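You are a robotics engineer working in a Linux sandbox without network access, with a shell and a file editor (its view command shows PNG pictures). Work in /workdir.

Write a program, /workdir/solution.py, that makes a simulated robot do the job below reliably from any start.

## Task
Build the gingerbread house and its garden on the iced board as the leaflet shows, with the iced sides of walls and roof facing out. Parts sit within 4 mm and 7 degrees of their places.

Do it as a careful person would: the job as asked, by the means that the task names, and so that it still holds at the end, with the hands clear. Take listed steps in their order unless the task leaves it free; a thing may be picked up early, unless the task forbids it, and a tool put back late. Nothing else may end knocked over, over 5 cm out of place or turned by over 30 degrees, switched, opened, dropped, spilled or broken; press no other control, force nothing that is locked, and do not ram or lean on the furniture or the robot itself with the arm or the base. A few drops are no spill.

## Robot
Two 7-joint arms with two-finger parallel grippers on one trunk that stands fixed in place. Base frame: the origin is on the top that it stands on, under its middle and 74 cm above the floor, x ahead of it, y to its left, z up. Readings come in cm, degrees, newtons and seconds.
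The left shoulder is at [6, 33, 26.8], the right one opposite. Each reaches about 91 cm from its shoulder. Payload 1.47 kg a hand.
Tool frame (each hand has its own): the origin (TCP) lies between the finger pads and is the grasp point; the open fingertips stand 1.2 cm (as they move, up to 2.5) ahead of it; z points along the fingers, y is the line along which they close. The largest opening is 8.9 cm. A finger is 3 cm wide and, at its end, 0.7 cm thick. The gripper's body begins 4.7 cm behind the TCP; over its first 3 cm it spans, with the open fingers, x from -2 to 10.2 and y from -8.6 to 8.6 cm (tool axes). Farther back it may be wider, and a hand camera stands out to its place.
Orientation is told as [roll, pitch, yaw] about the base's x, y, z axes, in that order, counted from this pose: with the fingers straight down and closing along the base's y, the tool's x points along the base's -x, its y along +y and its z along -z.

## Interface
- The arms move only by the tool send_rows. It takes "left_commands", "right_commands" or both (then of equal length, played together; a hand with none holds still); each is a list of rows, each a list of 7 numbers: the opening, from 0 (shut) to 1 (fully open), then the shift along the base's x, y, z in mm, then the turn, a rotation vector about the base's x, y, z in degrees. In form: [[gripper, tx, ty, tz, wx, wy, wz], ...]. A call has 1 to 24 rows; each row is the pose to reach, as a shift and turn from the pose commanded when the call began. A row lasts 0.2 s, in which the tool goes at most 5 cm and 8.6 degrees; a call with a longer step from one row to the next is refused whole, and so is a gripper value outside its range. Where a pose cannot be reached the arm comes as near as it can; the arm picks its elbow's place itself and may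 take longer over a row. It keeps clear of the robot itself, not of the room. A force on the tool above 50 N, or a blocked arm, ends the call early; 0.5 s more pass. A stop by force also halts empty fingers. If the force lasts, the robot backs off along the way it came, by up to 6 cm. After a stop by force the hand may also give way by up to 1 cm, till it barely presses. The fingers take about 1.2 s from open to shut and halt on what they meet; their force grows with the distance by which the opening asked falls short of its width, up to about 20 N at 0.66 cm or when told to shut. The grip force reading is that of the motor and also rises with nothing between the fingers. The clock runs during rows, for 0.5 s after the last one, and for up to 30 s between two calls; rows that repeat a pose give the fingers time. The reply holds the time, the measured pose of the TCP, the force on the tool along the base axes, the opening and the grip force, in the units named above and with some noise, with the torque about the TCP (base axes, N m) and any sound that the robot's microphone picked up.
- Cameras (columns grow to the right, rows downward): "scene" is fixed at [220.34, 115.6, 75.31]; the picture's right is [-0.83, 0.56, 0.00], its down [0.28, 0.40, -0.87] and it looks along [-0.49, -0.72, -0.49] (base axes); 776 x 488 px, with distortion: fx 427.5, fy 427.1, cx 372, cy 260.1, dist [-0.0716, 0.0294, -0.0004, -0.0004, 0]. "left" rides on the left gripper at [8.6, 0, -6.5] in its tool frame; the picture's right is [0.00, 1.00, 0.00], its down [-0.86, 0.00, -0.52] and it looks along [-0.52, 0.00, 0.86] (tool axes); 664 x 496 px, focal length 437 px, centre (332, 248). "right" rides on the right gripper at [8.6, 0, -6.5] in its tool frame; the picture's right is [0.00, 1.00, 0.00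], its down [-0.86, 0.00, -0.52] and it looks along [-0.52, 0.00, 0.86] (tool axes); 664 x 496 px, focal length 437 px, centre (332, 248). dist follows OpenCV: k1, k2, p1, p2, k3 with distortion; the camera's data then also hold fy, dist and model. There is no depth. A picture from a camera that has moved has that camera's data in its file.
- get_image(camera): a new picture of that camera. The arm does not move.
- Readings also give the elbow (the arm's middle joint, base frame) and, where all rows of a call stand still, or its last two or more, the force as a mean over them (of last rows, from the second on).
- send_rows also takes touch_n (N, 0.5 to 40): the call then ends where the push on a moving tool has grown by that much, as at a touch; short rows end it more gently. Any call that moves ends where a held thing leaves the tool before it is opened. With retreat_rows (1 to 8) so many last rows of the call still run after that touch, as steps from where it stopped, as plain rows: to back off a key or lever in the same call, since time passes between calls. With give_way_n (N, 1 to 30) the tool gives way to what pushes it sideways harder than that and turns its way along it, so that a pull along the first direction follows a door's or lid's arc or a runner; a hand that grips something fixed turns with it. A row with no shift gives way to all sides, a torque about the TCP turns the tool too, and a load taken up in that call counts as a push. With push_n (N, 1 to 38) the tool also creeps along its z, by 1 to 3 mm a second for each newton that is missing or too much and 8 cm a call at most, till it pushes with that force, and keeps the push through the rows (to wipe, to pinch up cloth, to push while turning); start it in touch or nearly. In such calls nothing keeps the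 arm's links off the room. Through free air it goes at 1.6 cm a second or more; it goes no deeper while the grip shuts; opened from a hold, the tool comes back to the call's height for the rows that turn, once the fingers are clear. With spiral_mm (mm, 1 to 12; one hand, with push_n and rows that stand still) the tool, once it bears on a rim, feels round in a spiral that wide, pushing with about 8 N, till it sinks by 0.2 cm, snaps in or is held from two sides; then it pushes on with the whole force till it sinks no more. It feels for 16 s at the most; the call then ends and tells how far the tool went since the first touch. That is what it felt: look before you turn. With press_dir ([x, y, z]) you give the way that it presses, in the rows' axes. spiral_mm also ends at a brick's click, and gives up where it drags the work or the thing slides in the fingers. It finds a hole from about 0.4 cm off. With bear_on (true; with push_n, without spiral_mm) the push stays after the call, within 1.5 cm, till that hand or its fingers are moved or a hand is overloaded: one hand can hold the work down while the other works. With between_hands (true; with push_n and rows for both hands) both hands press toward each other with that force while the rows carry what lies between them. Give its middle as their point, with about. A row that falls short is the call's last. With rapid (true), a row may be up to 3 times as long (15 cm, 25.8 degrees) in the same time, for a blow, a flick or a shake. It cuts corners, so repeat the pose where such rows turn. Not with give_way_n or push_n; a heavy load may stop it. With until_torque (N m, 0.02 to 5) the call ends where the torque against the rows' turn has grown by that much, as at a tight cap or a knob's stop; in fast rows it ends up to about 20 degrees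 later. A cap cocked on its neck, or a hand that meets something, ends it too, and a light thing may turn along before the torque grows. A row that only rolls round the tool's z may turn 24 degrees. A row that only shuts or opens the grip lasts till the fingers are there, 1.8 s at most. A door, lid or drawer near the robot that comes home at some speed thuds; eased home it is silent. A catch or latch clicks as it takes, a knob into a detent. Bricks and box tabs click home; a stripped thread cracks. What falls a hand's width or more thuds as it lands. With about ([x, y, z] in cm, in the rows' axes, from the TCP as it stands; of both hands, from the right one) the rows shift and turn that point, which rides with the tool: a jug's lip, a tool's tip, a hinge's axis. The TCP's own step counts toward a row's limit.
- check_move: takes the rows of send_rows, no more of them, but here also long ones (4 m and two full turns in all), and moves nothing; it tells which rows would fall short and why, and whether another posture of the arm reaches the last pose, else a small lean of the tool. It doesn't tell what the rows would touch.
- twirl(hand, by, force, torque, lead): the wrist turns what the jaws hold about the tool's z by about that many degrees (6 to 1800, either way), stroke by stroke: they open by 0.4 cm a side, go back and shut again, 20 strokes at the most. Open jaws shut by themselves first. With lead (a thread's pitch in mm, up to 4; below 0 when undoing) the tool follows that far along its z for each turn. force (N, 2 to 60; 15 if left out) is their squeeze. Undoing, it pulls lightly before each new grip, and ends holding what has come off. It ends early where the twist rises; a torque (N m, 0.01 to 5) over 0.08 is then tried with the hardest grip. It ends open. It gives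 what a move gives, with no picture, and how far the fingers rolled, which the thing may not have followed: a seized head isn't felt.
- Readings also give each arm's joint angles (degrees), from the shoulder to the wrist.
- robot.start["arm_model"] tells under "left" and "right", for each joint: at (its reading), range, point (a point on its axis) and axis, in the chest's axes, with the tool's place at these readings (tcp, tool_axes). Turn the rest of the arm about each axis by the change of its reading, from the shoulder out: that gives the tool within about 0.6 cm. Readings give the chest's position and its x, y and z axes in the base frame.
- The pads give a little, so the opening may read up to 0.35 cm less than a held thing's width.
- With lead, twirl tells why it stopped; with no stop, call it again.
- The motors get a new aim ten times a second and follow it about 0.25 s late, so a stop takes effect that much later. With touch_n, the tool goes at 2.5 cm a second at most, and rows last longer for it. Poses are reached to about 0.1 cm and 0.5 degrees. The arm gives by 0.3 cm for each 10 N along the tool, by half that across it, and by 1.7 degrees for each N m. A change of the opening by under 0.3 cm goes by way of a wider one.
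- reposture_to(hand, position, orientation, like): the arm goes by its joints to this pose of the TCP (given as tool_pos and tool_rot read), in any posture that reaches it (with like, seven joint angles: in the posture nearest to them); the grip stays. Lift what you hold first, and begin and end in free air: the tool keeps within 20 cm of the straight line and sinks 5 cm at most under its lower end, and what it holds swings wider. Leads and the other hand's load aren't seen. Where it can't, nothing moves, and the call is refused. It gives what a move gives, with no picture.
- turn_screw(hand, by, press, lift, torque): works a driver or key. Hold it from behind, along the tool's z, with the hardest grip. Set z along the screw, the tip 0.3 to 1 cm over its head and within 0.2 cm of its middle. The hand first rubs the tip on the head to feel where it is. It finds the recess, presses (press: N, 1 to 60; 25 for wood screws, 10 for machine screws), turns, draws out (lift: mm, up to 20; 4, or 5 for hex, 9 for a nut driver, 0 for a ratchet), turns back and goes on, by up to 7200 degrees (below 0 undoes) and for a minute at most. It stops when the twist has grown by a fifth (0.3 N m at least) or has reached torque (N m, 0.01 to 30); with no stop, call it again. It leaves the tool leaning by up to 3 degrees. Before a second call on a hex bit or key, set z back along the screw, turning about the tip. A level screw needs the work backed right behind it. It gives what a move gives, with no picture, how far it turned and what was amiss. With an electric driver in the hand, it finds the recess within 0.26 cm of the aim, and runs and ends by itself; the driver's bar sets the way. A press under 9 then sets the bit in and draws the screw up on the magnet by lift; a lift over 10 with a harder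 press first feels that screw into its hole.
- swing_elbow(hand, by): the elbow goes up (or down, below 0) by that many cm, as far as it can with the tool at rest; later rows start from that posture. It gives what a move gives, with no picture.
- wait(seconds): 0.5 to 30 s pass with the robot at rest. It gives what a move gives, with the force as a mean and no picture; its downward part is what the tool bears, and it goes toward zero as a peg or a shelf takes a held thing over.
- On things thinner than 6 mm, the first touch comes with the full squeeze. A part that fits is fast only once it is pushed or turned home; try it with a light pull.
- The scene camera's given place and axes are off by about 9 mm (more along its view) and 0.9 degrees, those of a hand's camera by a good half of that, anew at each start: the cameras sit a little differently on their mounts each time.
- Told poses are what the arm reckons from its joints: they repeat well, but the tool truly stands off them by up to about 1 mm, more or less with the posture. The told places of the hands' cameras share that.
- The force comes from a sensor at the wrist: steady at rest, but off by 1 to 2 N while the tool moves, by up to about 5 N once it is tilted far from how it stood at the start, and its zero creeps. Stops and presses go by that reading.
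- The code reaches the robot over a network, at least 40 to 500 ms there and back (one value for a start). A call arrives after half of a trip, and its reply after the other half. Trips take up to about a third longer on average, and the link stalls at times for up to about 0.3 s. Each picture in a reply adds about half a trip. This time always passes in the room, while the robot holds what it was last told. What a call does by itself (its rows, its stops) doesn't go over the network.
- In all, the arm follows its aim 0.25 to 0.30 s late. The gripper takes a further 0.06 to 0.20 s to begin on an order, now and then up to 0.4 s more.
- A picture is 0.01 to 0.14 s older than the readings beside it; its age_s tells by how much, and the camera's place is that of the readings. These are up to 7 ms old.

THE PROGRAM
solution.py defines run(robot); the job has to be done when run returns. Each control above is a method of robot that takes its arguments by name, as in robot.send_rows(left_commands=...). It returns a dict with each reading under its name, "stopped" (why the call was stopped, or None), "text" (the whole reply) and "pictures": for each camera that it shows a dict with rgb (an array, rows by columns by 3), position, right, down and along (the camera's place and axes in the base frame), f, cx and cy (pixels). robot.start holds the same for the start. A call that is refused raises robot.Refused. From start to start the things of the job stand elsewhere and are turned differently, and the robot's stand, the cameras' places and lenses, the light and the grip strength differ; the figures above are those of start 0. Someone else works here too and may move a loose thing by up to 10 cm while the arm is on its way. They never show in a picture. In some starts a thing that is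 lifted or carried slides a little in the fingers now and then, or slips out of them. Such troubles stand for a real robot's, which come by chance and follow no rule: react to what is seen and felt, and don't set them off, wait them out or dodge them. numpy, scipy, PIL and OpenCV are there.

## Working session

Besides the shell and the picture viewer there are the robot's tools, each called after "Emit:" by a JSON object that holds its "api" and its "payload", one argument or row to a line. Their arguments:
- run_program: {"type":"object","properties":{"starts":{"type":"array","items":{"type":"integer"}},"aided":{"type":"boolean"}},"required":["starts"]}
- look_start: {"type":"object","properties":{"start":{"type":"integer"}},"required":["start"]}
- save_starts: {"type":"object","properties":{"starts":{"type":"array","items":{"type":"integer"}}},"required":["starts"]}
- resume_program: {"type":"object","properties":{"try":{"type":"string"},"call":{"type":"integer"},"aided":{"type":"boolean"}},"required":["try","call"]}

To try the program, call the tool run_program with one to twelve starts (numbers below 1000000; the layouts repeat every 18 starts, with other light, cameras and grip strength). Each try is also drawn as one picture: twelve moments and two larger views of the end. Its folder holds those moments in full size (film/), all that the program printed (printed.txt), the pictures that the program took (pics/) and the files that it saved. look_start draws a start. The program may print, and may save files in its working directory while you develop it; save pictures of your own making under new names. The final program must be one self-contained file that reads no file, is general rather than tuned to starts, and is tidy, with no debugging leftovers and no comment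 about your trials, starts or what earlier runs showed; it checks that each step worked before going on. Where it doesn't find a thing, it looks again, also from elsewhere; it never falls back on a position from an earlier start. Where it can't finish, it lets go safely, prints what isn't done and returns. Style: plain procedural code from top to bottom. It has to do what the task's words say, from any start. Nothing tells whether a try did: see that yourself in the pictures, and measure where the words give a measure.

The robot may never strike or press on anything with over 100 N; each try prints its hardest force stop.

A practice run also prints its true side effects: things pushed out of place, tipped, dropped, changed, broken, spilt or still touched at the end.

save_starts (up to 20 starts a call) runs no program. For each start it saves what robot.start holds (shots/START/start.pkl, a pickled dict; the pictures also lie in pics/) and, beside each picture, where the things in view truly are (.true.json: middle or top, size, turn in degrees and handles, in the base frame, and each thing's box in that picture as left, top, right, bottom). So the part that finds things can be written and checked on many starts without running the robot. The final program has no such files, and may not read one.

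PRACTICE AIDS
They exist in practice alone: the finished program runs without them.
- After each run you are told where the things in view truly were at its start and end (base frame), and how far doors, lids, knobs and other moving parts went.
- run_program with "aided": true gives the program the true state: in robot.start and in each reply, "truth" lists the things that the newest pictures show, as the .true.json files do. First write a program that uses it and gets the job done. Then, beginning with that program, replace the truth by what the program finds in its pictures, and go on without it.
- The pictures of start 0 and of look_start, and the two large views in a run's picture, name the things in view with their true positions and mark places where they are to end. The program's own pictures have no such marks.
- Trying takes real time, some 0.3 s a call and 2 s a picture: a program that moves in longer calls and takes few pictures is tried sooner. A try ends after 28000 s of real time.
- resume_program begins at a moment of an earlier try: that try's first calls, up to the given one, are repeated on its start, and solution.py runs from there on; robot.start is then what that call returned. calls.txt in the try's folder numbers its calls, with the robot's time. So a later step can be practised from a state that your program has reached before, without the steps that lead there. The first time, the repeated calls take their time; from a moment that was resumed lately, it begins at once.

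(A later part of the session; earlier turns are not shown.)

```bash
cd /workdir && cat src/a_geometry.py
```

```text
"""Builds the gingerbread house and its garden on the iced board.

Lengths are in cm and angles in degrees; a pose is a 4 x 4 matrix. In its own frame a part
stands upright on the origin, with x along its width and its iced side toward -y. The board
and the racks have x along their length and their front toward -y.
"""
from functools import lru_cache
from itertools import product
from types import SimpleNamespace

import cv2
import numpy as np
from scipy.spatial import ConvexHull, cKDTree
from scipy.spatial.transform import Rotation


# ---------------------------------------------------------------- poses

X, Y, Z = np.eye(3)


def unit(v):
    v = np.asarray(v, float)
    return v / np.maximum(np.linalg.norm(v, axis=-1, keepdims=True), 1e-12)


def pose(place=(0, 0, 0), axes=np.eye(3)):
    result = np.zeros(np.shape(axes)[:-2] + (4, 4))
    result[..., :3, :3], result[..., :3, 3], result[..., 3, 3] = axes, place, 1
    return result


def shift(x=0.0, y=0.0, z=0.0):
    return pose((x, y, z))


def at_height(frame, height):
    return shift(z=height - frame[2, 3]) @ frame


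def spin(axis, degrees):
    """Rotation matrices about one or many unit axes by one or many angles."""
    cross = np.cross(np.eye(3), np.asarray(axis, float)[..., None, :])
    angle = np.radians(degrees)[..., None, None]
    return np.eye(3) + np.sin(angle) * cross + (1 - np.cos(angle)) * (cross @ cross)


def turn(axis, degrees):
    return pose(axes=spin(axis, degrees))


def inverse(frame):
    return pose(-frame[:3, :3].T @ frame[:3, 3], frame[:3, :3].T)


def carry(frames, points):
    """The points of a frame (or of each of many frames) in the outer frame."""
    return np.asarray(points) @ np.swapaxes(frames[..., :3, :3], -1, -2) + frames[..., None, :3, 3]


def point_of(frame, point):
    return frame[:3, :3] @ np.asarray(point, float) + frame[:3, 3]


def nudged(frame, change, pivot=(0, 0, 0)):
    """The pose shifted by change[:3] and turned by change[3:] about its own point pivot."""
    axes = Rotation.from_rotvec(np.radians(change[..., 3:])).as_matrix() @ frame[:3, :3]
    return pose(point_of(frame, pivot) + change[..., :3] - axes @ np.asarray(pivot, float), axes)


def difference(start, end, pivot=(0, 0, 0)):
    """The change with which nudged() leads from start to end."""
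    turning = Rotation.from_matrix(end[:3, :3] @ start[:3, :3].T).as_rotvec(degrees=True)
    return np.r_[point_of(end, pivot) - point_of(start, pivot), turning]


def apart(start, end, pivot=(0, 0, 0)):
    """The distance and the angle between two poses."""
    change = difference(start, end, pivot)
    return np.linalg.norm(change[:3]), np.linalg.norm(change[3:])


def close_to(start, end, distance, angle, pivot=(0, 0, 0)):
    return all(np.array(apart(start, end, pivot)) <= (distance, angle))


def angle_about(axis, start, end):
    """The angle about the axis that turns start toward end."""
    sine = (np.cross(start, end) * axis).sum(-1)
    cosine = (start * end).sum(-1) - (start * axis).sum(-1) * (end * axis).sum(-1)
    return np.degrees(np.arctan2(sine, cosine))


# ---------------------------------------------------------------- the kit

COMPASS = unit([way for way in product((-1, 0, 1), repeat=3) if any(way)])


def box(xs, ys, zs):
    return np.array(list(product(xs, ys, zs)), float)


def plate(thickness, *outlines):
    """Convex pieces of a flat part, from their outlines in x and z."""
    return [np.array([(x, y, z) for x, z in outline for y in (-thickness / 2, thickness / 2)])
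            for outline in outlines]


def mirrored(outline):
    return [(-x, z) for x, z in outline]


def whole(half):
    return half + mirrored(half)


def pair(outline):
    return outline, mirrored(outline)


def ring(radius, z=0.0, count=20):
    angles = np.arange(count) * 2 * np.pi / count
    return np.c_[radius * np.cos(angles), radius * np.sin(angles), np.full(count, z)]


def skin(corners, spacing):
    """Points that cover the surface of a convex piece."""
    points = [corners]
    for a, b, c in corners[ConvexHull(corners).simplices]:
        n = int(1.5 * max(np.linalg.norm([a - b, b - c, c - a], axis=1)) / spacing) + 1
        i, j = np.triu_indices(n + 1)
        points.append(a + np.outer(i / n, b - a) + np.outer(1 - j / n, c - a))
    points = np.vstack(points)
    return np.vstack([corners, points[np.unique(np.round(points / spacing), axis=0, return_index=True)[1]]])


def facets(pieces, count=500):
    """Points spread evenly over the outside of the pieces, each with its normal and its colour."""
    triangles, normals, colours = [], [], []
    for piece in pieces:
        hull = ConvexHull(piece.corners)
        triangles += list(piece.corners[hull.simplices])
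        normals += list(hull.equations[:, :3])
        colours += [piece.colour] * len(hull.simplices)
    a, b, c = np.swapaxes(triangles, 0, 1)
    areas = np.cumsum(np.linalg.norm(np.cross(b - a, c - a), axis=1))
    steps = np.arange(count) + 0.5
    k = np.searchsorted(areas, steps / count * areas[-1])
    u, v = np.sqrt(steps * 0.7549 % 1)[:, None], (steps * 0.5698 % 1)[:, None]
    points, normals = a[k] + u * (b[k] - a[k] + v * (c[k] - b[k])), np.array(normals)[k]
    outside = np.all([depth_in(piece, points + 0.03 * normals) < 0 for piece in pieces], axis=0)
    return SimpleNamespace(points=points[outside], normals=normals[outside], colours=np.array(colours)[k][outside])


def depth_in(piece, points):
    """How deep the points lie in a convex piece; below zero outside."""
    return -(points @ piece.bounds[:, :3].T + piece.bounds[:, 3]).max(1)


def shape(**coloured_pieces):
    """A rigid shape made of convex pieces, listed by their colours."""
    pieces = []
    for colour, corner_sets in coloured_pieces.items():
        for corners in corner_sets:
            planes = np.unique(np.round(ConvexHull(corners).equations, 4), axis=0)
            bounds = np.r_[planes, np.c_[COMPASS, -(corners @ COMPASS.T).max(0)]]
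            pieces.append(SimpleNamespace(colour=colour, corners=corners, planes=planes, bounds=bounds))
    corners = np.vstack([piece.corners for piece in pieces])
    low, high = corners.min(0), corners.max(0)
    spacing = max(0.35, (high - low).max() / 28)
    return SimpleNamespace(pieces=pieces, corners=corners, low=low, high=high, middle=(low + high) / 2,
                           skin=np.vstack([skin(piece.corners, spacing) for piece in pieces]), facets=facets(pieces))


def gable(*lower_outlines):
    return plate(0.7, *lower_outlines, whole([(6.2, 5.5), (5.94, 6.22), (0, 11.2)]),
                 *pair([(5.94, 6.22), (6.25, 5.3), (7.05, 6.3), (6.45, 6.83)]))


def cane_pieces():
    radius, bend, height = 0.48, 1.03, 6.6
    rings = [carry(shift(bend, 0, height) @ turn(Y, angle) @ shift(-bend), ring(radius, count=12))
             for angle in np.linspace(0, 192, 9)]
    shaft = np.vstack([ring(radius - 0.12), ring(radius, 0.15), ring(radius, height)])
    return [shaft] + [np.vstack(ends) for ends in zip(rings, rings[1:])]


DECKS = ("board", "house rack", "garden rack")
DECK = 1.8          # height of the board and of the racks
SLOT_FLOOR = 0.6    # height of the bottom of their slots
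PITCH = 40.0        # slope of the roof
LEAFLET_SHEET = shift(z=0.5) @ turn(X, -30)

SHAPES = {
    "trunk": shape(dark=[box((-13, 4.3), (-5, 5), (0, 10)), box((-4, 2), (-2.5, 2.5), (10, 100)),
                         box((-60, -15), (-150, 150), (0, 150))]),   # with the unseen room behind it
    "clutter": shape(dark=[box((-60, -17), (-15, 15), (0, 16))]),   # whatever stands beyond the house rack
    "board": shape(white=[box((-13, 13), (-10, 10), (0, DECK))]),
    "house rack": shape(wood=[box((-14, 14), (-11.5, 11.5), (0, DECK))]),
    "garden rack": shape(wood=[box((-13.5, 13.5), (-11.5, 11.5), (0, DECK))]),
    "leaflet": shape(white=[carry(LEAFLET_SHEET, box((-21.5, 21.5), (-0.5, 1), (-0.5, 30.5))),
                            np.r_[box((-18, 18), (2, 21), (0,)), box((-18, 18), (12,), (20,))]]),
    "back gable": shape(brown=gable(whole([(5, 0), (5, 4.75)]), whole([(5, 4.75), (6.25, 5.3), (6.2, 5.5)]))),
    "front gable": shape(brown=gable(*pair([(1.3, 0), (5, 0), (5, 4.75), (1.3, 4.75)]),
                                     *pair([(1.3, 4.75), (5, 4.75), (6.25, 5.3), (6.2, 5.5), (0.8, 5.5)]))),
    "wall": shape(brown=plate(0.7, whole([(3.4, 0), (3.4, 6.4)]))),
    "roof": shape(brown=plate(0.7, whole([(5.5, 0), (5.5, 7.6)]))),
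    "door": shape(red=plate(0.7, whole([(1.3, 0), (1.3, 4.4), (0.75, 5.2)]))),
    "chimney": shape(brown=plate(2.4, *pair([(0, 1.13), (1.35, 0), (1.8, 0), (1.8, 3.6), (0, 3.6)])),
                     white=plate(2.6, whole([(1.9, 3.6), (1.9, 4.0), (1.8, 4.1)]))),
    "tree foot": shape(green=plate(0.6, whole([(1.2, 0), (1.2, 1.3)]), whole([(2.33, 1.3), (1.45, 3.15)]),
                                   whole([(1.82, 3.15), (1.58, 3.65)]),
                                   *pair([(0.35, 3.65), (1.58, 3.65), (1.07, 4.7), (0.35, 4.7)]),
                                   *pair([(0.35, 4.7), (1.33, 4.7), (0.7, 6.0), (0.38, 6.0)]))),
    "tree tip": shape(green=plate(0.6, *pair([(0.35, 0), (2.35, 0), (1.45, 1.9), (0.35, 1.9)]),
                                  *pair([(0.35, 1.9), (1.82, 1.9), (1.58, 2.4), (0.35, 2.4)]),
                                  whole([(1.58, 2.4), (1.07, 3.42)]), whole([(1.35, 3.42), (0.03, 6.25)]))),
    "cane": shape(candy=cane_pieces()),
}
GUMDROP = np.vstack([ring(0.8), ring(0.9, 0.12), ring(0.9, 2.1), ring(0.75, 2.6), ring(0.42, 2.9)])
SHAPES["purple gumdrop"], SHAPES["orange gumdrop"] = shape(purple=[GUMDROP]), shape(orange=[GUMDROP])

# The board's slots (x, y, length along x, length along y) and round holes (x, y, diameter).
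SLOTS = [(0, 7.75, 10.1, 0.8), (0, -0.55, 10.1, 0.8), (-4.65, 3.6, 0.8, 6.9), (4.65, 3.6, 0.8, 6.9),
         (1.8, -2.7, 0.8, 2.7), (-9.5, -4.4, 2.5, 0.7), (9.5, -4.4, 2.5, 0.7)]
HOLES = [(-10.2, 5.6, 1.03), (10.2, 5.6, 1.03)] + [(x, -7.7, 1.9) for x in (-5.4, -1.8, 1.8, 5.4)]
CUTS = shape(brown=[box((x - w / 2, x + w / 2), (y - d / 2, y + d / 2), (DECK - 0.02, DECK))
                    for x, y, w, d in SLOTS + [(*hole, hole[2]) for hole in HOLES]])

# What each rack is cut to hold, and where.
PACKED = {
    "house rack": [("back gable", -7, 9, SLOT_FLOOR), ("front gable", -7, 1.5, SLOT_FLOOR),
                   ("wall", -7, -6.5, SLOT_FLOOR), ("wall", 7, -6.5, SLOT_FLOOR),
                   ("roof", 7, 1.5, SLOT_FLOOR), ("roof", 7, 9, SLOT_FLOOR)],
    "garden rack": [("door", 3.5, 2, SLOT_FLOOR),
                    ("tree foot", -9.5, 2.5, SLOT_FLOOR), ("tree foot", -3, 2.5, SLOT_FLOOR),
                    ("tree tip", -9.5, 8.5, SLOT_FLOOR), ("tree tip", -3, 8.5, SLOT_FLOOR),
                    ("purple gumdrop", -9, -6.5, DECK), ("orange gumdrop", -3, -6.5, DECK),
                    ("purple gumdrop", 3, -6.5, DECK), ("orange gumdrop", 9, -6.5, DECK)],
}
CANE_HOLES = [("garden rack", 9.5, 8.5), ("garden rack", 4, 8.5), ("board", 10.2, 5.6), ("board", -10.2, 5.6)]
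FREE_SPOTS = [("garden rack", (9.5, 1, DECK)), ("house rack", (0, -2.5, DECK)), ("garden rack", (-4, 0, DECK))]


def add_thing(job, kind, local, base=None):
    thing = SimpleNamespace(kind=kind, shape=SHAPES[kind], base=base, local=local, place=None, lost=False,
                            failed_holds=[])
    job.things.append(thing)
    return thing


def where(thing):
    """The pose of a thing or a tool in the base frame."""
    return thing.local if thing.base is None else where(thing.base) @ thing.local


def middle_of(thing):
    return point_of(where(thing), thing.shape.middle)


def note_pose(thing, frame, base):
    """Records where a thing is, and what it moves along with."""
    thing.base, thing.local = base, frame if base is None else inverse(where(base)) @ frame


def in_hand(part):
    return hasattr(part.base, "hand")


def things_on(job, base):
    return [thing for thing in job.things if thing.base is base]


def things_but(job, *left_out):
    return [thing for thing in job.things if all(thing is not other for other in left_out)]
```

```bash
cd /workdir && cat src/b_arms.py
```

```text
# ---------------------------------------------------------------- the arms

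DOWN = turn(Y, 180)     # the tool's axes at roll, pitch and yaw zero
FULL_GAP = 8.88


def load_arm(start, hand):
    """An arm's joints and tool as they lie with all joint readings at zero, and its camera."""
    model = start["arm_model"][hand]
    chest = pose(start["chest position"], np.transpose(start["chest axes"]))
    frame, axes, points = chest, [], []
    for axis, point, angle in zip(unit(model["axis"]), np.array(model["point"]), model["at"]):
        axes.append(frame[:3, :3] @ axis)
        points.append(point_of(frame, point))
        frame = frame @ pose(point) @ turn(axis, -angle) @ pose(-point)
    tool = pose(model["tcp"], Rotation.from_matrix(np.transpose(model["tool_axes"])).as_matrix())
    return SimpleNamespace(hand=hand, axes=unit(axes), points=np.array(points), zero_tool=frame @ tool,
                           limits=np.array(model["range"]), base=None, bound_for=[], swing=0, asked_gap=FULL_GAP,
                           mount=inverse(chest @ tool) @ told_camera(start["pictures"][hand]), mount_error=np.eye(4))


def told_camera(picture):
    axes = np.transpose([picture["right"], picture["down"], picture["along"]])
    return pose(picture["position"], Rotation.from_matrix(axes).as_matrix())


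def link_frames(arm, postures):
    """For many postures: how each of the seven links has moved from zero, and the tool's pose."""
    frames = [np.tile(np.eye(4), (len(postures), 1, 1))]
    for axis, point, angles in zip(arm.axes, arm.points, np.transpose(postures)):
        joint = frames[0].copy()
        joint[:, :3, :3] = spin(axis, angles)
        joint[:, :3, 3] = point - joint[:, :3, :3] @ point
        frames.append(frames[-1] @ joint)
    return frames[1:] + [frames[-1] @ arm.zero_tool]


def tool_at(arm, posture):
    return link_frames(arm, [posture])[-1][0]


def postures_for(arm, tool):
    """The postures that reach a pose, found in closed form for a sweep of the last joint."""
    axes, (shoulder, elbow, wrist, flange) = arm.axes, arm.points[[0, 3, 5, 6]]
    moved = tool @ inverse(arm.zero_tool)
    q7 = np.arange(-166.0, 167.0, 2.0)
    hand = moved[:3, :3] @ spin(axes[6], -q7)
    reach = point_of(moved, flange) + hand @ (wrist - flange) - shoulder
    upper, fore = elbow - shoulder, wrist - elbow
    cosine = ((reach ** 2).sum(1) - upper @ upper - fore @ fore) / (2 * np.linalg.norm(upper) * np.linalg.norm(fore))
    within = np.abs(cosine) < 0.95
    if not within.any():
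        return np.zeros((0, 7))
    q7, hand, reach = q7[within], hand[within], unit(reach[within])
    q4 = angle_about(axes[3], fore, upper) + np.degrees(np.arccos(cosine[within]))
    bent = spin(axes[3], q4)
    span = unit(upper + bent @ fore)
    swing = unit(np.cross(span, reach))
    aimed = spin(swing, angle_about(swing, span, reach))
    roll_axis, pitch_axis = aimed @ bent @ axes[4], hand @ axes[5]
    along_roll, along_pitch = (roll_axis * reach).sum(1), (pitch_axis * reach).sum(1)
    ratio = -along_roll * along_pitch / np.sqrt(np.maximum((1 - along_roll ** 2) * (1 - along_pitch ** 2), 1e-9))
    found = []
    for side, lean in product((1, -1), (1, -1)):
        swivel = angle_about(reach, roll_axis, pitch_axis) + side * np.degrees(np.arccos(np.clip(ratio, -1, 1)))
        ball = spin(reach, swivel) @ aimed
        q1 = angle_about(axes[0], lean * np.cross(axes[1], axes[2]), ball @ axes[2])
        rest = spin(axes[0], -q1) @ ball
        q2 = angle_about(axes[1], axes[2], rest @ axes[2])
        q3 = angle_about(axes[2], axes[1], spin(axes[1], -q2) @ rest @ axes[1])
        rest = np.swapaxes(ball @ bent, 1, 2) @ hand
        q5 = angle_about(axes[4], axes[5], rest @ axes[5])
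        q6 = angle_about(axes[5], axes[6], spin(axes[4], -q5) @ rest @ axes[6])
        found.append(np.c_[q1, q2, q3, q4, q5, q6, q7][np.abs(ratio) < 1])
    found = np.vstack(found)
    return found[((found > arm.limits[:, 0] + 6) & (found < arm.limits[:, 1] - 6)).all(1)]


def awkwardness(arm, postures):
    """Low for postures with the elbow up and the joints away from their ends."""
    postures = np.atleast_2d(postures)
    elbow_height = carry(link_frames(arm, postures)[2], arm.points[3:4])[:, 0, 2]
    middle, width = np.array([(0, 0, 0, 110, 0, 75, 0), (110, 70, 50, 70, 90, 70, 170)])
    return ((((postures - middle) / width) ** 2).sum(1) + (np.maximum(48 - elbow_height, 0) / 8) ** 2
            + 3 * (postures[:, 0] < arm.swing))


# ---------------------------------------------------------------- room to move

ARMS_APART = 4.0    # the robot keeps about this much room between its arms
HAND_BODY = [np.r_[box((-2.2, 2.2), (-5.2, 5.2), (-4.7,)), box((-3.6, 3.6), (-4.5, 4.5), (-15,))],
             box((-5.6, -3.2), (-2.2, 2.2), (-11.5, -7.6)), box((7.2, 10.9), (-1.4, 1.4), (-9.6, -6.1)),
             np.r_[box((3,), (-0.6, 0.6), (-12.7, -11.2)), box((8,), (-0.6, 0.6), (-9.5, -8))]]


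def fingertip(gap):
    """How far the fingertips stand ahead of the TCP; the fingers swing on links."""
    return np.sqrt(5.47 ** 2 - (gap / 2 - 0.94) ** 2) - 2.97


def finger_pieces(gap):
    tip, half = fingertip(gap), gap / 2
    one = [box((-1.5, 1.5), (half, half + 0.7), (tip - 3.75, tip)),
           box((-0.9, 0.9), (half + 0.7, half + 1.35), (tip - 5, tip - 0.8)),
           np.r_[box((-1.4, 1.4), (half + 0.2, half + 1.5), (tip - 3.9,)), box((-1.4, 1.4), (1.3, 2.7), (-4.7,))],
           np.r_[box((-0.7, 0.7), (half + 1.4,), (tip - 3.9, tip - 5)),
                 box((-0.7, 0.7), (5.45 + 0.37 * gap,), (-3.4 - 0.3 * gap, -5 - 0.3 * gap))]]
    return one + [piece * (1, -1, 1) for piece in one]


@lru_cache(maxsize=None)
def hand_balls(gap):
    """The gripper with its camera as balls in the tool frame: x, y, z, radius."""
    fingers = np.vstack([skin(piece, 0.55) for piece in finger_pieces(gap)])
    body = np.vstack([skin(piece, 1.0) for piece in HAND_BODY])
    return np.r_[np.c_[fingers, np.zeros(len(fingers))], np.c_[body, np.full(len(body), 0.3)]]


def carry_balls(frames, balls):
    centres = carry(np.asarray(frames), balls[:, :3]).reshape(-1, 3)
    return np.c_[centres, np.resize(balls[:, 3], len(centres))]


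def chain(start, end, radius):
    return np.c_[np.linspace(start, end, 6), np.full(6, radius)]


def link_balls(arm, postures):
    """Balls round the column, the upper arm, the forearm and the wrist, with the motors at their sides."""
    frames = link_frames(arm, postures)
    shoulder, elbow, wrist, flange = arm.points[[0, 3, 5, 6]]
    outward = np.sign(shoulder[1]) * Y
    return [chain(shoulder * (1, 1, 0), shoulder, 6.5),
            np.r_[carry_balls(frames[1], chain(shoulder, shoulder - 4 * outward + 10 * Z, 5)),
                  carry_balls(frames[2], chain(shoulder + 10 * Z, elbow, 5)),
                  carry_balls(frames[2], chain(elbow, elbow + 7 * outward, 5))],
            carry_balls(frames[3], chain(wrist - 25 * Z, wrist, 5)),
            carry_balls(frames[5], np.r_[chain(wrist - 4 * Y, wrist + 4 * Y, 5.5), chain(flange - 11 * Z, flange, 5)])]


def free_swing(job, arm):
    """How far outward the first joint can turn before the motor inside the shoulder comes near anything."""
    shoulder = arm.points[0]
    for angle in range(20, -180, -5):
        motor = shoulder + spin(arm.axes[0], angle) @ (-7.5 * np.sign(shoulder[1]) * Y)
        if clearance(np.r_[motor, 5][None], job.things) < 0.5:
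            break
    return angle + 10


def clearance(balls, things, table=True, enough=3.0):
    """The least distance of the balls from the things and the table, up to what is enough."""
    least = min(enough, (balls[:, 2] - balls[:, 3]).min()) if table else enough
    for thing in things:
        frame = where(thing)
        near = balls[balls[:, 2] - balls[:, 3] < carry(frame, thing.shape.corners)[:, 2].max() + least]
        local = carry(inverse(frame), near[:, :3])
        inside = np.maximum(thing.shape.low - local, local - thing.shape.high).max(1) - near[:, 3] < least
        if inside.any():
            for piece in thing.shape.pieces:
                least = min(least, (-depth_in(piece, local[inside]) - near[inside, 3]).min())
    return least


def ball_gap(some, others):
    return min((cKDTree(others[others[:, 3] == radius, :3]).query(some[:, :3])[0] - some[:, 3]).min() - radius
               for radius in np.unique(others[:, 3]))


def part_balls(part, frame):
    return np.c_[carry(frame, part.shape.skin), np.zeros(len(part.shape.skin))]


def other_arm(job, arm):
    return job.arms[arm is job.arms[0]]


def arm_clearance(job, arm, postures, other_postures):
    """The room that the links have toward the things, the hand toward its column, and all toward the other arm."""
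    other, coarse = other_arm(job, arm), hand_balls(FULL_GAP)[::25] + (0, 0, 0, 1)
    column, upper, fore, wrist = link_balls(arm, postures)
    hand = carry_balls(link_frames(arm, postures)[-1], coarse)
    others = link_balls(other, other_postures or [other.posture])
    others = others + [carry_balls(link_frames(other, other_postures)[-1], coarse)] if other_postures else others[:1]
    return min(clearance(np.r_[upper, fore, wrist], things_but(job, *things_on(job, arm))),
               ball_gap(np.r_[hand, wrist], column),
               ball_gap(np.r_[hand, wrist, fore, upper], np.vstack(others)) - ARMS_APART)


def claimed(arm):
    """The postures that an arm is in or bound for."""
    return [arm.posture] + arm.bound_for


def moving_clearance(job, arm, postures):
    """The room that the arm, its hand and its load have in these postures."""
    held = things_on(job, arm)
    balls = np.vstack([hand_balls(round(arm.gap, 1))[::3]] + [part_balls(part, part.local)[::3] for part in held])
    return min(clearance(carry_balls(link_frames(arm, postures)[-1], balls), things_but(job, *held)),
               arm_clearance(job, arm, postures, [other_arm(job, arm).posture]))


def best_posture(job, arm, tool, near=None, with_other=True):
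    """A comfortable posture for a pose that keeps the links clear, or None."""
    postures = postures_for(arm, tool)
    if not len(postures):
        return None
    cost = awkwardness(arm, postures)
    usable = cost < 9
    if near is not None:
        cost = cost + (((postures - near) / 150) ** 2).sum(1)
    for posture in postures[usable][np.argsort(cost[usable])][:40:5]:
        if arm_clearance(job, arm, [posture], claimed(other_arm(job, arm)) if with_other else []) > 1.0:
            return posture
    return None


def joint_path(start, end):
    return np.linspace(start, end, int(np.abs((end - start) * (1, 1, 1, 1, 0.6, 0.6, 0.3)).max() / 1.5) + 2)


def raised(arm, posture, height):
    """A like posture with the tool at least that high, drawn in as far as it has to be."""
    tool = tool_at(arm, posture)
    tool[2, 3] = max(tool[2, 3], height)
    inward = unit((arm.points[0] - tool[:3, 3]) * (1, 1, 0))
    for drawn_in in (0, 4, 8, 14, -6):
        postures = postures_for(arm, pose(inward * drawn_in) @ tool)
        if len(postures):
            nearest = postures[np.argmin(((postures - posture) ** 2).sum(1))]
            if np.abs(nearest - posture).max() < 70:
                return nearest
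    return posture


def plan_route(job, arm, goal):
    """Postures that lead to the goal with the joints turning evenly between them, or None."""
    start, known = arm.posture, {}
    at_ends = [moving_clearance(job, arm, [end]) - 0.3 for end in (start, goal)]

    def leg_is_clear(a, b):
        key = a.tobytes() + b.tobytes()
        if key not in known:
            needed = min([1.5] + [room for room, end in zip(at_ends, (start, goal)) if a is end or b is end])
            known[key] = moving_clearance(job, arm, joint_path(a, b)) > needed
        return known[key]

    if leg_is_clear(start, goal):
        return [goal]
    for height in (22, 29, 36, 44):
        first, middle, last = (raised(arm, q, height) for q in (start, (start + goal) / 2, goal))
        for via in ([middle], [first], [last], [first, last], [first, middle, last]):
            if all(leg_is_clear(a, b) for a, b in zip([start] + via, via + [goal])):
                return via + [goal]
    first, last = (raised(arm, end, 29) for end in (start, goal))
    before, after = [first] * bool(leg_is_clear(start, first)), [last] * bool(leg_is_clear(last, goal))
    random = np.random.default_rng(0)
    for spread in np.linspace(3, 25, 40):
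        aside = start + (goal - start) * np.round(random.uniform(size=7) * 2) / 2 + random.normal(size=7) * spread
        via = before + [np.clip(aside, arm.limits[:, 0] + 8, arm.limits[:, 1] - 8)] + after
        if all(leg_is_clear(a, b) for a, b in zip([start] + via, via + [goal])):
            return via + [goal]
    return None


# ---------------------------------------------------------------- moving

def note_readings(job, reply):
    for arm in job.arms:
        angles = Rotation.from_euler("xyz", reply[arm.hand + "_tool_rot"], degrees=True)
        arm.local = pose(reply[arm.hand + "_tool_pos"], angles.as_matrix()) @ DOWN
        arm.posture = np.array(reply[arm.hand + "_joint angles"], float)
        arm.gap = reply[arm.hand + "_finger_gap"]
        arm.squeeze = reply[arm.hand + "_grasp_force"]
    return not reply["stopped"]


def glide(job, arm, *goals, gap=None, step=2.5, turn_step=6.0, rest=0, **options):
    """Moves the tool in straight lines through the goals. False if it was stopped on the way."""
    arm.asked_gap = arm.asked_gap if gap is None else gap
    tools = [where(arm)]
    for goal in goals:
        start = tools[-1]
        count = int(max(np.array(apart(start, goal)) / (step, turn_step))) + 1
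        tools += [nudged(start, difference(start, goal) * k / count) for k in range(1, count + 1)]
    tools = tools[1:] + tools[-1:] * rest
    for first in range(0, len(tools), 24):
        if not close_to(where(arm), tools[first], 4.9, 8.5):
            return False
        opening = float(np.clip(arm.asked_gap / FULL_GAP, 0, 1))
        rows = [[opening] + (difference(where(arm), tool) * (10, 10, 10, 1, 1, 1)).tolist()
                for tool in tools[first:first + 24]]
        if not note_readings(job, job.robot.send_rows(**{arm.hand + "_commands": rows}, **options)):
            return False
    return True


def set_gap(job, arm, gap):
    glide(job, arm, gap=gap, rest=1)


def reposture(job, arm, posture, halvings=2):
    """Turns the joints evenly into a posture, in shorter legs where the robot won't go in one."""
    tool = tool_at(arm, posture)
    angles = Rotation.from_matrix((tool @ DOWN)[:3, :3]).as_euler("xyz", degrees=True)
    try:
        note_readings(job, job.robot.reposture_to(hand=arm.hand, position=tool[:3, 3].tolist(),
                                                  orientation=angles.tolist(), like=posture.tolist()))
    except job.robot.Refused:
        if halvings:
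            return all(reposture(job, arm, end, halvings - 1) for end in ((arm.posture + posture) / 2, posture))
        glide(job, arm, *link_frames(arm, np.linspace(arm.posture, posture, 4)[1:])[-1])
    return close_to(where(arm), tool, 1.0, 4.0)


def travel(job, arm, goal):
    """Takes the arm through free air into a posture. False if it can't get there."""
    route = plan_route(job, arm, goal)
    return route is not None and all(reposture(job, arm, posture) for posture in route)


def park(job, arm):
    """Puts an arm high up in front of its own shoulder, out of the other's way."""
    side = np.sign(arm.points[0, 1])
    clear = arm_clearance(job, arm, [arm.posture], claimed(other_arm(job, arm))) > 0.7
    for offset, yaw in product(((24, 19, 12), (31, 25, 10), (28, 4, 16)), (-90, 0, 90, 180)):
        spot = arm.points[0] + np.multiply(offset, (1, side, 1))
        if clear and np.linalg.norm(where(arm)[:3, 3] - spot) < 3:
            return
        posture = best_posture(job, arm, pose(spot) @ turn(Z, side * yaw) @ DOWN, arm.posture)
        if posture is not None and posture[0] > arm.swing and travel(job, arm, posture):
            return


def make_way_for(job, arm, postures=()):
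    """Parks the other arm, clear of this one and of the postures that it is bound for."""
    arm.bound_for = list(postures)
    park(job, other_arm(job, arm))
    arm.bound_for = []
```

```bash
cd /workdir && cat src/e_planning.py dev/debug.py
```

```text
# ---------------------------------------------------------------- planning a move

def either_way(frame, ways=2):
    return [frame @ turn(Z, yaw) for yaw in range(0, 360, 360 // ways)]


def place(name, kind, poses, lift=1.2, let_go=None, base="board"):
    """The poses that are right at a place, and those in which a part may be let go. A stopover has no name."""
    return SimpleNamespace(name=name, kind=kind, poses=poses, let_go=let_go or poses, lift=lift, base=base)


def roof_place(name, side):
    """The roof's lower edge rests in the gables' hooks; the ridge stays raised where a finger needs room."""
    seated = shift(0, 3.6, 11.8) @ turn(Z, 90 * side) @ turn(X, PITCH - 90) @ shift(0, -0.35, -7.75)
    raised_by = [seated @ shift(0, 0.35, 0.7 * np.sin(np.radians(angle))) @ turn(X, angle) @ shift(0, -0.35)
                 for angle in (1, 13)]
    return place(name, "roof", [seated], 1.2, raised_by)


def leaflet_steps():
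    sides = (("left", -1), ("right", 1))
    return [
        place("gable with the window", "back gable", [shift(0, 7.75, SLOT_FLOOR) @ turn(Z, 180)]),
        *[place(f"{name} wall", "wall", [shift(4.65 * side, 3.6, SLOT_FLOOR) @ turn(Z, 90 * side)])
          for name, side in sides],
        place("gable with the doorway", "front gable", [shift(0, -0.55, SLOT_FLOOR)]),
        place("door", "door", either_way(shift(1.8, -2.7, SLOT_FLOOR) @ turn(Z, 90))),
        *[roof_place(f"{name} roof", side) for name, side in sides],
        place("chimney", "chimney", either_way(shift(0, 3.6, 11.58))),
        *[place(f"{name} tree foot", "tree foot", either_way(shift(9.5 * side, -4.4, SLOT_FLOOR)))
          for name, side in sides],
        *[place(f"{name} tree tip", "tree tip", either_way(shift(9.5 * side, -4.4, 1.85) @ turn(Z, 90)), 4.75)
          for name, side in sides],
        *[place(f"{name} candy cane", "cane", [shift(10.2 * side, 5.6, SLOT_FLOOR) @ turn(Z, 90 - 90 * side)])
          for name, side in sides],
        *[place(f"gumdrop {k + 1}", colour + " gumdrop", either_way(shift(3.6 * k - 5.4, -7.7, SLOT_FLOOR), 6))
          for k, colour in enumerate(("orange", "purple", "purple", "orange"))],
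    ]


def holds(closing, width, points, leans, depths, cost=0.0, ahead=-Z):
    """Ways to hold a part: the tool's pose in the part's frame, the width between the fingers and a cost.

    The fingers close along an axis, lean about it from pointing ahead, and reach past a point by a depth.
    Earlier entries of the lists are the better ones.
    """
    result = []
    for (a, point), (b, lean), (c, depth) in product(enumerate(points), enumerate(leans), enumerate(depths)):
        for angle, flip in product({lean, -lean}, (1, -1)):
            along = spin(closing, angle) @ ahead
            axes = np.transpose([np.cross(flip * closing, along), flip * closing, along])
            result.append(SimpleNamespace(tool=pose(point + (depth - fingertip(width)) * along, axes), width=width,
                                          cost=cost + 0.5 * (a + b + c)))
    return result


def cane_holds():
    """By the flat of the hook, across the shaft with the fingers' ends or corners, across the hook, or end to end."""
    result = holds(Y, 0.96, [(0.7, 0, 7.0)], UPRIGHT, [1.6]) + holds(X, 2.98, [(1.03, 0, 6.2)], [90], [0.38], 1.0)
    for lean, heights, cost in ((90, (4.2, 3.2, 2.1, 1.0), 0), (75, (4.2, 3.2), 0.2), (60, (3.8, 2.6), 0.6),
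                                (45, (3.2, 2.0), 1.0)):
        depth = (0.38 - 1.5 * np.cos(np.radians(lean))) / np.sin(np.radians(lean))
        result += holds(X, 0.96, [(0, 0, z) for z in heights], [lean], [depth], cost)
    for slant, width in ((12, 8.1), (3, 8.0), (21, 8.0)):
        across, _, along = spin(Y, slant).T
        result += holds(along, width, [(0.49, 0, 4.04) + x * across for x in (0, 0.7, -0.7)], [90], [0.38], 1.5, across)
    return result


def gumdrop_holds():
    """From straight above, or at a slant at which the fingers clear the ground whether it lies or stands."""
    slants = ((0, 2.0, 0.6, 0), (45, 0.9, -0.5, 2), (30, 0.1, -1.2, 2), (60, 1.46, -0.06, 2))
    return [hold for closing, (lean, height, depth, cost) in product(ring(1, count=12)[:6], slants)
            for hold in holds(closing, 1.8, [(0, 0, height)], [lean], [depth], cost)]


UPRIGHT = (0, 15, 30)
HOLDS = {
    "back gable": holds(Y, 0.7, [(0, 0, 10)], UPRIGHT, [2.0]),
    "front gable": holds(Y, 0.7, [(0, 0, 10)], UPRIGHT, [2.0]),
    "wall": holds(Y, 0.7, [(0, 0, 5.2)], UPRIGHT, [1.8]),
    "roof": holds(Y, 0.7, [(0, 0, 7.0)], UPRIGHT, [2.0, 1.3]),
    "door": holds(Y, 0.7, [(x, 0, 4.2) for x in (0, 0.6, -0.6)], UPRIGHT, [1.1]),
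    "tree foot": holds(Y, 0.6, [(0, 0, 4.0)], UPRIGHT, [1.5]),
    "tree tip": holds(Y, 0.6, [(2.05, 0, 3.2), (-2.05, 0, 3.2)], [0], [1.5]),
    "chimney": holds(Y, 2.56, [(0, 0, 3.2)], (0, 20, 40, 60, 80), [1.2, 0.5])
    + holds(X, 3.76, [(0, 0, 3.2)], (0, 20, 40, 60, 80), [1.2, 0.5], 0.3),
    "cane": cane_holds(),
}
HOLDS["purple gumdrop"] = HOLDS["orange gumdrop"] = gumdrop_holds()


def backed_off(tool, distance):
    return tool @ shift(z=-distance)


def room_for_hand(job, part, tool, width):
    """How wide the fingers can open round a part, and the room that the hand has there, open or shut."""
    def room_at(gap, tools):
        balls = carry_balls(np.array(tools), hand_balls(round(gap, 1)))
        if (balls[:, 2] - balls[:, 3]).min() < 0.03:
            return -1.0
        return clearance(balls, things_but(job, part), table=False, enough=0.6)

    shut = room_at(width, [tool])
    for extra in (1.4, 0.9, 0.5):
        gap = min(width + extra, FULL_GAP)
        room = min(shut, room_at(gap, [tool, backed_off(tool, 2.5)])) if shut > -0.2 else shut
        if room >= min(shut, 0.2):
            break
    return gap, room


def reach(job, arm, tools, near):
    """Postures in which an arm goes straight through the poses, or None."""
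    postures = [best_posture(job, arm, tools[0], near, with_other=False)]
    for tool in tools[1:]:
        options = postures_for(arm, tool)
        if postures[-1] is None or not len(options):
            return None
        changes = np.abs(options - postures[-1]).max(1)
        postures.append(options[np.argmin(changes)])
        if changes.min() > 30 or arm_clearance(job, arm, postures[-1:], []) < 0.7:
            return None
    return postures


def hover_height(job, part, target, least):
    """How far above its target a part hangs clear of everything."""
    for height in np.arange(least + 1, 13):
        if clearance(part_balls(part, shift(z=height) @ target), things_but(job, part)) > 0.9:
            break
    return height


def ways_to_take(job, part):
    """The holds that a part offers where it is, each with the fingers' opening and the room round them."""
    if in_hand(part):
        return [(SimpleNamespace(tool=inverse(part.local), width=part.base.held_width, cost=0.0), None, 0.6)]
    ways = [(hold, *room_for_hand(job, part, where(part) @ hold.tool, hold.width))
            for hold in HOLDS[part.kind] if (where(part) @ hold.tool)[2, 2] < -0.3]
    return [way for way in ways if way[2] > 0.03]


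def plan_move(job, part, spot):
    """The best way for one hand to take a part and bring it to a place, or None."""
    base, options = where(job.large[spot.base]), []
    strays = [thing for thing in things_but(job, part) if thing.kind in HOLDS and not (thing.place and spot.name)]
    targets = [(frame, hover_height(job, part, base @ frame, spot.lift)) for frame in spot.let_go
               if clearance(part_balls(part, base @ frame), strays, table=False) > 0.2]
    for (hold, gap, room), (target, hover) in product(ways_to_take(job, part), targets):
        release, room_there = room_for_hand(job, part, base @ target @ hold.tool, hold.width)
        cost = (hold.cost + 2 * sum(hold is failed for failed in part.failed_holds) + 3 * (1.2 - room - room_there)
                + min(apart(target, one)[1] for one in spot.poses) / 5)
        if room_there > 0.03:
            options.append(dict(cost=cost, hold=hold, gap=gap, release=release, target=target, hover=hover))
    best, arms = None, [part.base] if in_hand(part) else job.arms
    for option, arm in product(sorted(options, key=lambda option: option["cost"]), arms):
        if best is not None and option["cost"] + 1 > best.total:
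            break
        taking, placing = where(part) @ option["hold"].tool, base @ option["target"] @ option["hold"].tool
        first = [arm.posture] * 2 if in_hand(part) else reach(job, arm, [backed_off(taking, 6), taking], arm.posture)
        last = first and reach(job, arm, [shift(z=option["hover"] + 3) @ placing, placing], first[0])
        if last:
            total = option["cost"] + awkwardness(arm, [first[1], last[1]]).sum() / 2
            if best is None or total < best.total:
                best = SimpleNamespace(**option, total=total, arm=arm, part=part, spot=spot, first=first, last=last)
    return best


def stands(part):
    """Places where a part can stand upright for a new grip."""
    if part.kind == "cane":
        return [place(None, part.kind, either_way(shift(x, y, SLOT_FLOOR), 12), base=deck) for deck, x, y in CANE_HOLES]
    slots = [(rack, spot) for rack, parts in PACKED.items() for kind, *spot in parts if kind == part.kind]
    return [place(None, part.kind, either_way(pose(spot), 8 if spot[2] == DECK else 2), DECK - spot[2], base=rack)
            for rack, spot in slots or FREE_SPOTS]


def lay_bys(part):
    """Places on the racks where a part can lie for a new grip."""
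    lying = [shift(z=part.shape.high[1]) @ turn(X, side) @ pose(-part.shape.middle) for side in (90, -90)]
    return [place(None, part.kind, [way @ side for way in either_way(pose(spot), 8) for side in lying], 0, base=rack)
            for rack, spot in FREE_SPOTS]


def first_move(job, part, spots):
    return next(filter(None, (plan_move(job, part, spot) for spot in spots)), None)


def leading_to(job, part, spots, goals):
    """The places, cut down to those poses from which the part can go on to one of the goals."""
    for spot in spots:
        known, poses = (part.base, part.local), []
        for frame in spot.poses:
            part.base, part.local = job.large[spot.base], frame
            poses += [frame] * bool(first_move(job, part, goals))
        part.base, part.local = known
        if poses:
            yield place(spot.name, spot.kind, poses, spot.lift, base=spot.base)


def plan_way(job, part, goals):
    """The first move of a way to one of the goals, with up to two changes of grip; None if there is none."""
    move = first_move(job, part, goals)
    if move is None:
        upright = list(leading_to(job, part, stands(part), goals))
        move = first_move(job, part, upright) or first_move(job, part, leading_to(job, part, lay_bys(part), upright))
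    return move


# ======== debug add-on
import pickle, time, traceback, sys
np.set_printoptions(precision=2, suppress=True, linewidth=200)
DBG = SimpleNamespace(job=None, t=0, truth=None, log=[], out=[], t0=time.time(), n=0, skip=False, failed=[])
NAMES = {'back gable':'gable with window','front gable':'gable with doorway','wall':'side wall cookie','roof':'roof cookie','door':'red door cookie','chimney':'chimney cookie','tree foot':'tree cookie with a foot','tree tip':'tree cookie with a tip','cane':'candy cane','board':'iced board','purple gumdrop':'gumdrop','orange gumdrop':'gumdrop'}
def say(*a):
    DBG.out.append(f"[{DBG.n} {DBG.t:.0f}s/{time.time()-DBG.t0:.0f} p{len(DBG.log)-1}] " + ' '.join(f'{x:.2f}' if isinstance(x, (float, np.floating)) else str(x) for x in a))
def off(thing):
    T = [t for t in DBG.truth or [] if t['name'] == NAMES.get(thing.kind)]
    if not T: return ''
    t = min(T, key=lambda t: np.linalg.norm(t['centre'] - middle_of(thing)))
    return f"true-est {np.array(t['centre']) - middle_of(thing)} " + f"y{t['yaw']:.0f} t{t['tilt']}"
def state(job):
    idx = lambda b: None if b is None else b.hand if hasattr(b, 'hand') else [k for k, t in enumerate(job.things) if t is b][0]
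    return dict(things=[(t.kind, t.local.copy(), idx(t.base), t.place and t.place.name, t.lost) for t in job.things], arms=[dict(vars(a)) for a in job.arms])
def wrap(name, show):
    f = globals()[name]
    def g(*a, **k):
        t = time.process_time(); r = f(*a, **k); t = time.process_time() - t
        m = show(r, *a, **k)
        if m is not None: say(name, *m, *([f'cpu {t:.1f}'] if t > 1 else []))
        return r
    globals()[name] = g
_fit = fit
def fit(job, views, thing, *a, **k):
    s = where(thing); r = _fit(job, views, thing, *a, **k); who = sys._getframe(1).f_code.co_name
    if who not in ('calibrate', 'pin_down', 'measure_hold'): say('  fit', who, thing.kind, [v.k for v in views], f'{r.count:.0f}/{r.sought}', difference(s, where(thing), thing.shape.middle), off(thing))
    return r
_tp = take_picture
def take_picture(job, arm):
    v = _tp(job, arm); v.k = len(DBG.log); DBG.job = job
    p = dict(DBG.pic); p['rgb'] = cv2.imencode('.jpg', p['rgb'][..., ::-1], [cv2.IMWRITE_JPEG_QUALITY, 97, cv2.IMWRITE_JPEG_SAMPLING_FACTOR, cv2.IMWRITE_JPEG_SAMPLING_FACTOR_444])[1]
    DBG.log.append(dict(name=sys._getframe(1).f_code.co_name, hand=arm.hand, pic=p, truth=DBG.truth, state=state(job), n=DBG.n))
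    return v
wrap('locate', lambda r, views, p, near=None: None if near is not None else (r[0], r[1][:2, 3], angle_about(Z, X, r[1][:3, 0])))
wrap('calibrate', lambda r, job, arm, v: (arm.hand, r, difference(np.eye(4), arm.mount_error), off(job.board)))
wrap('travel', lambda r, job, arm, q: None if r else ('FAILED', arm.hand, arm.posture, q))
wrap('look_at', lambda r, job, arm, spot, *a: None if r else ('NO VIEW', arm.hand, spot))
wrap('pin_down', lambda r, job, v, p: (p.kind, r, middle_of(p), where(p)[2, :3], off(p)))
wrap('next_move', lambda m, job, p, s, *a: ('=====', s[0].name, *((m.spot.name or m.spot.base + str(m.spot.lift), m.arm.hand, 'w', m.hold.width, m.hold.cost, m.cost, m.total, 'gap', m.gap, m.release, 'hover', m.hover) if m else ['NONE'])))
wrap('take', lambda r, job, m: (r, m.arm.squeeze, off(m.part)))
wrap('push_home', lambda r, job, m, tool: (r, difference(tool @ m.part.local, where(m.part))[:3]))
wrap('sits_right', lambda r, job, p, s, v: (r, off(p)))
wrap('still_there', lambda r, job, v, p: None if r else (r, off(p)))
wrap('reach_round', lambda r, job, m: None if r else (r, off(m.part)))
wrap('find', lambda r, job, p, v: (p.kind, 'LOST') if not r else None)
wrap('find_again', lambda r, job, p: (p.kind, r, off(p)))
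wrap('line_up', lambda r, job, p, t: (difference(t @ p.local, where(p))[:2] * 100,))
wrap('inspect', lambda r, job: ())
wrap('holding', lambda r, job, a: None if r else (r, a.gap, a.squeeze))
_ag = agreement
def agreement(job, views, things, *a):
    r = _ag(job, views, things, *a); who = sys._getframe(1).f_code.co_name
    if who != 'fit': say('  agree', who, things[0].kind, [v.k for v in views], f'{r.count:.0f}/{r.sought}')
    return r
_grip = grip
def grip(job, move):
    n = DBG.n; r = _grip(job, move); arm = move.arm; say('  grip', r, 'calls', DBG.n - n, arm.gap, arm.asked_gap, arm.squeeze); return r
_mh = measure_hold
def measure_hold(job, views, part):
    s = part.local; r = _mh(job, views, part); r = [_ag(job, [v], [part]) for v in views]; say('  hold', [v.k for v in views], *[f'{x.count:.0f}/{x.sought}' for x in r], difference(s, part.local)[[0, 2, 4]], off(part)); return r
_fill = fill
def fill(job, spot):
    if DBG.skip and spot.kind in ('roof', 'chimney') or spot.name in DBG.failed: return True
    r = _fill(job, spot); say('FILL', spot.name, r)
    if not r: print('FAILED', spot.name); DBG.skip = True; DBG.failed.append(spot.name)
    return True
wrap('put', lambda r, job, m: (r, off(m.part)))
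_run = run
def run(robot):
    def spy(name):
        f = getattr(robot, name)
        def g(**k):
            DBG.n += 1
            try: r = f(**k)
            except robot.Refused as e: say('REFUSED', name, str(e)[:150]); raise
            DBG.t = r.get('time_s', DBG.t); T = r.get('truth')
            if T: DBG.truth = T['things'] if isinstance(T, dict) else T
            if name == 'get_image': DBG.pic = r['pictures'][k['camera']]
            h = k.get('hand') or ('left' if 'left_commands' in k else 'right')
            extra = [l for l in r['text'].split('\n') if 'sound' in l.lower() or 'heard' in l.lower()]
            if r.get('stopped') or extra: say('    stop', name, h, r.get(h + '_tool_pos'), r.get(h + '_wrist_force'), r.get(h + '_finger_gap'), r.get(h + '_grasp_force'), str(r.get('stopped')).split(';')[0].replace('the force on the tool changed by as much as was asked', 'touch')[:140], extra or '')
            if name == 'reposture_to':
                dq = np.abs(np.array(r[h + '_joint angles']) - k['like']).max()
                if dq > 15: say('    posture off', h, dq)
            return r
        setattr(robot, name, g)
    for n in ('send_rows', 'reposture_to', 'get_image', 'wait'): spy(n)
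    try: _run(robot)
    except Exception: say(traceback.format_exc()); print(traceback.format_exc()[-600:])
    say('END'); print(DBG.out[-1])
    open('log.txt', 'w').write('\n'.join(DBG.out) + '\n')
    pickle.dump(dict(log=DBG.log, end=DBG.job and state(DBG.job)), open('log.pkl', 'wb'))
```

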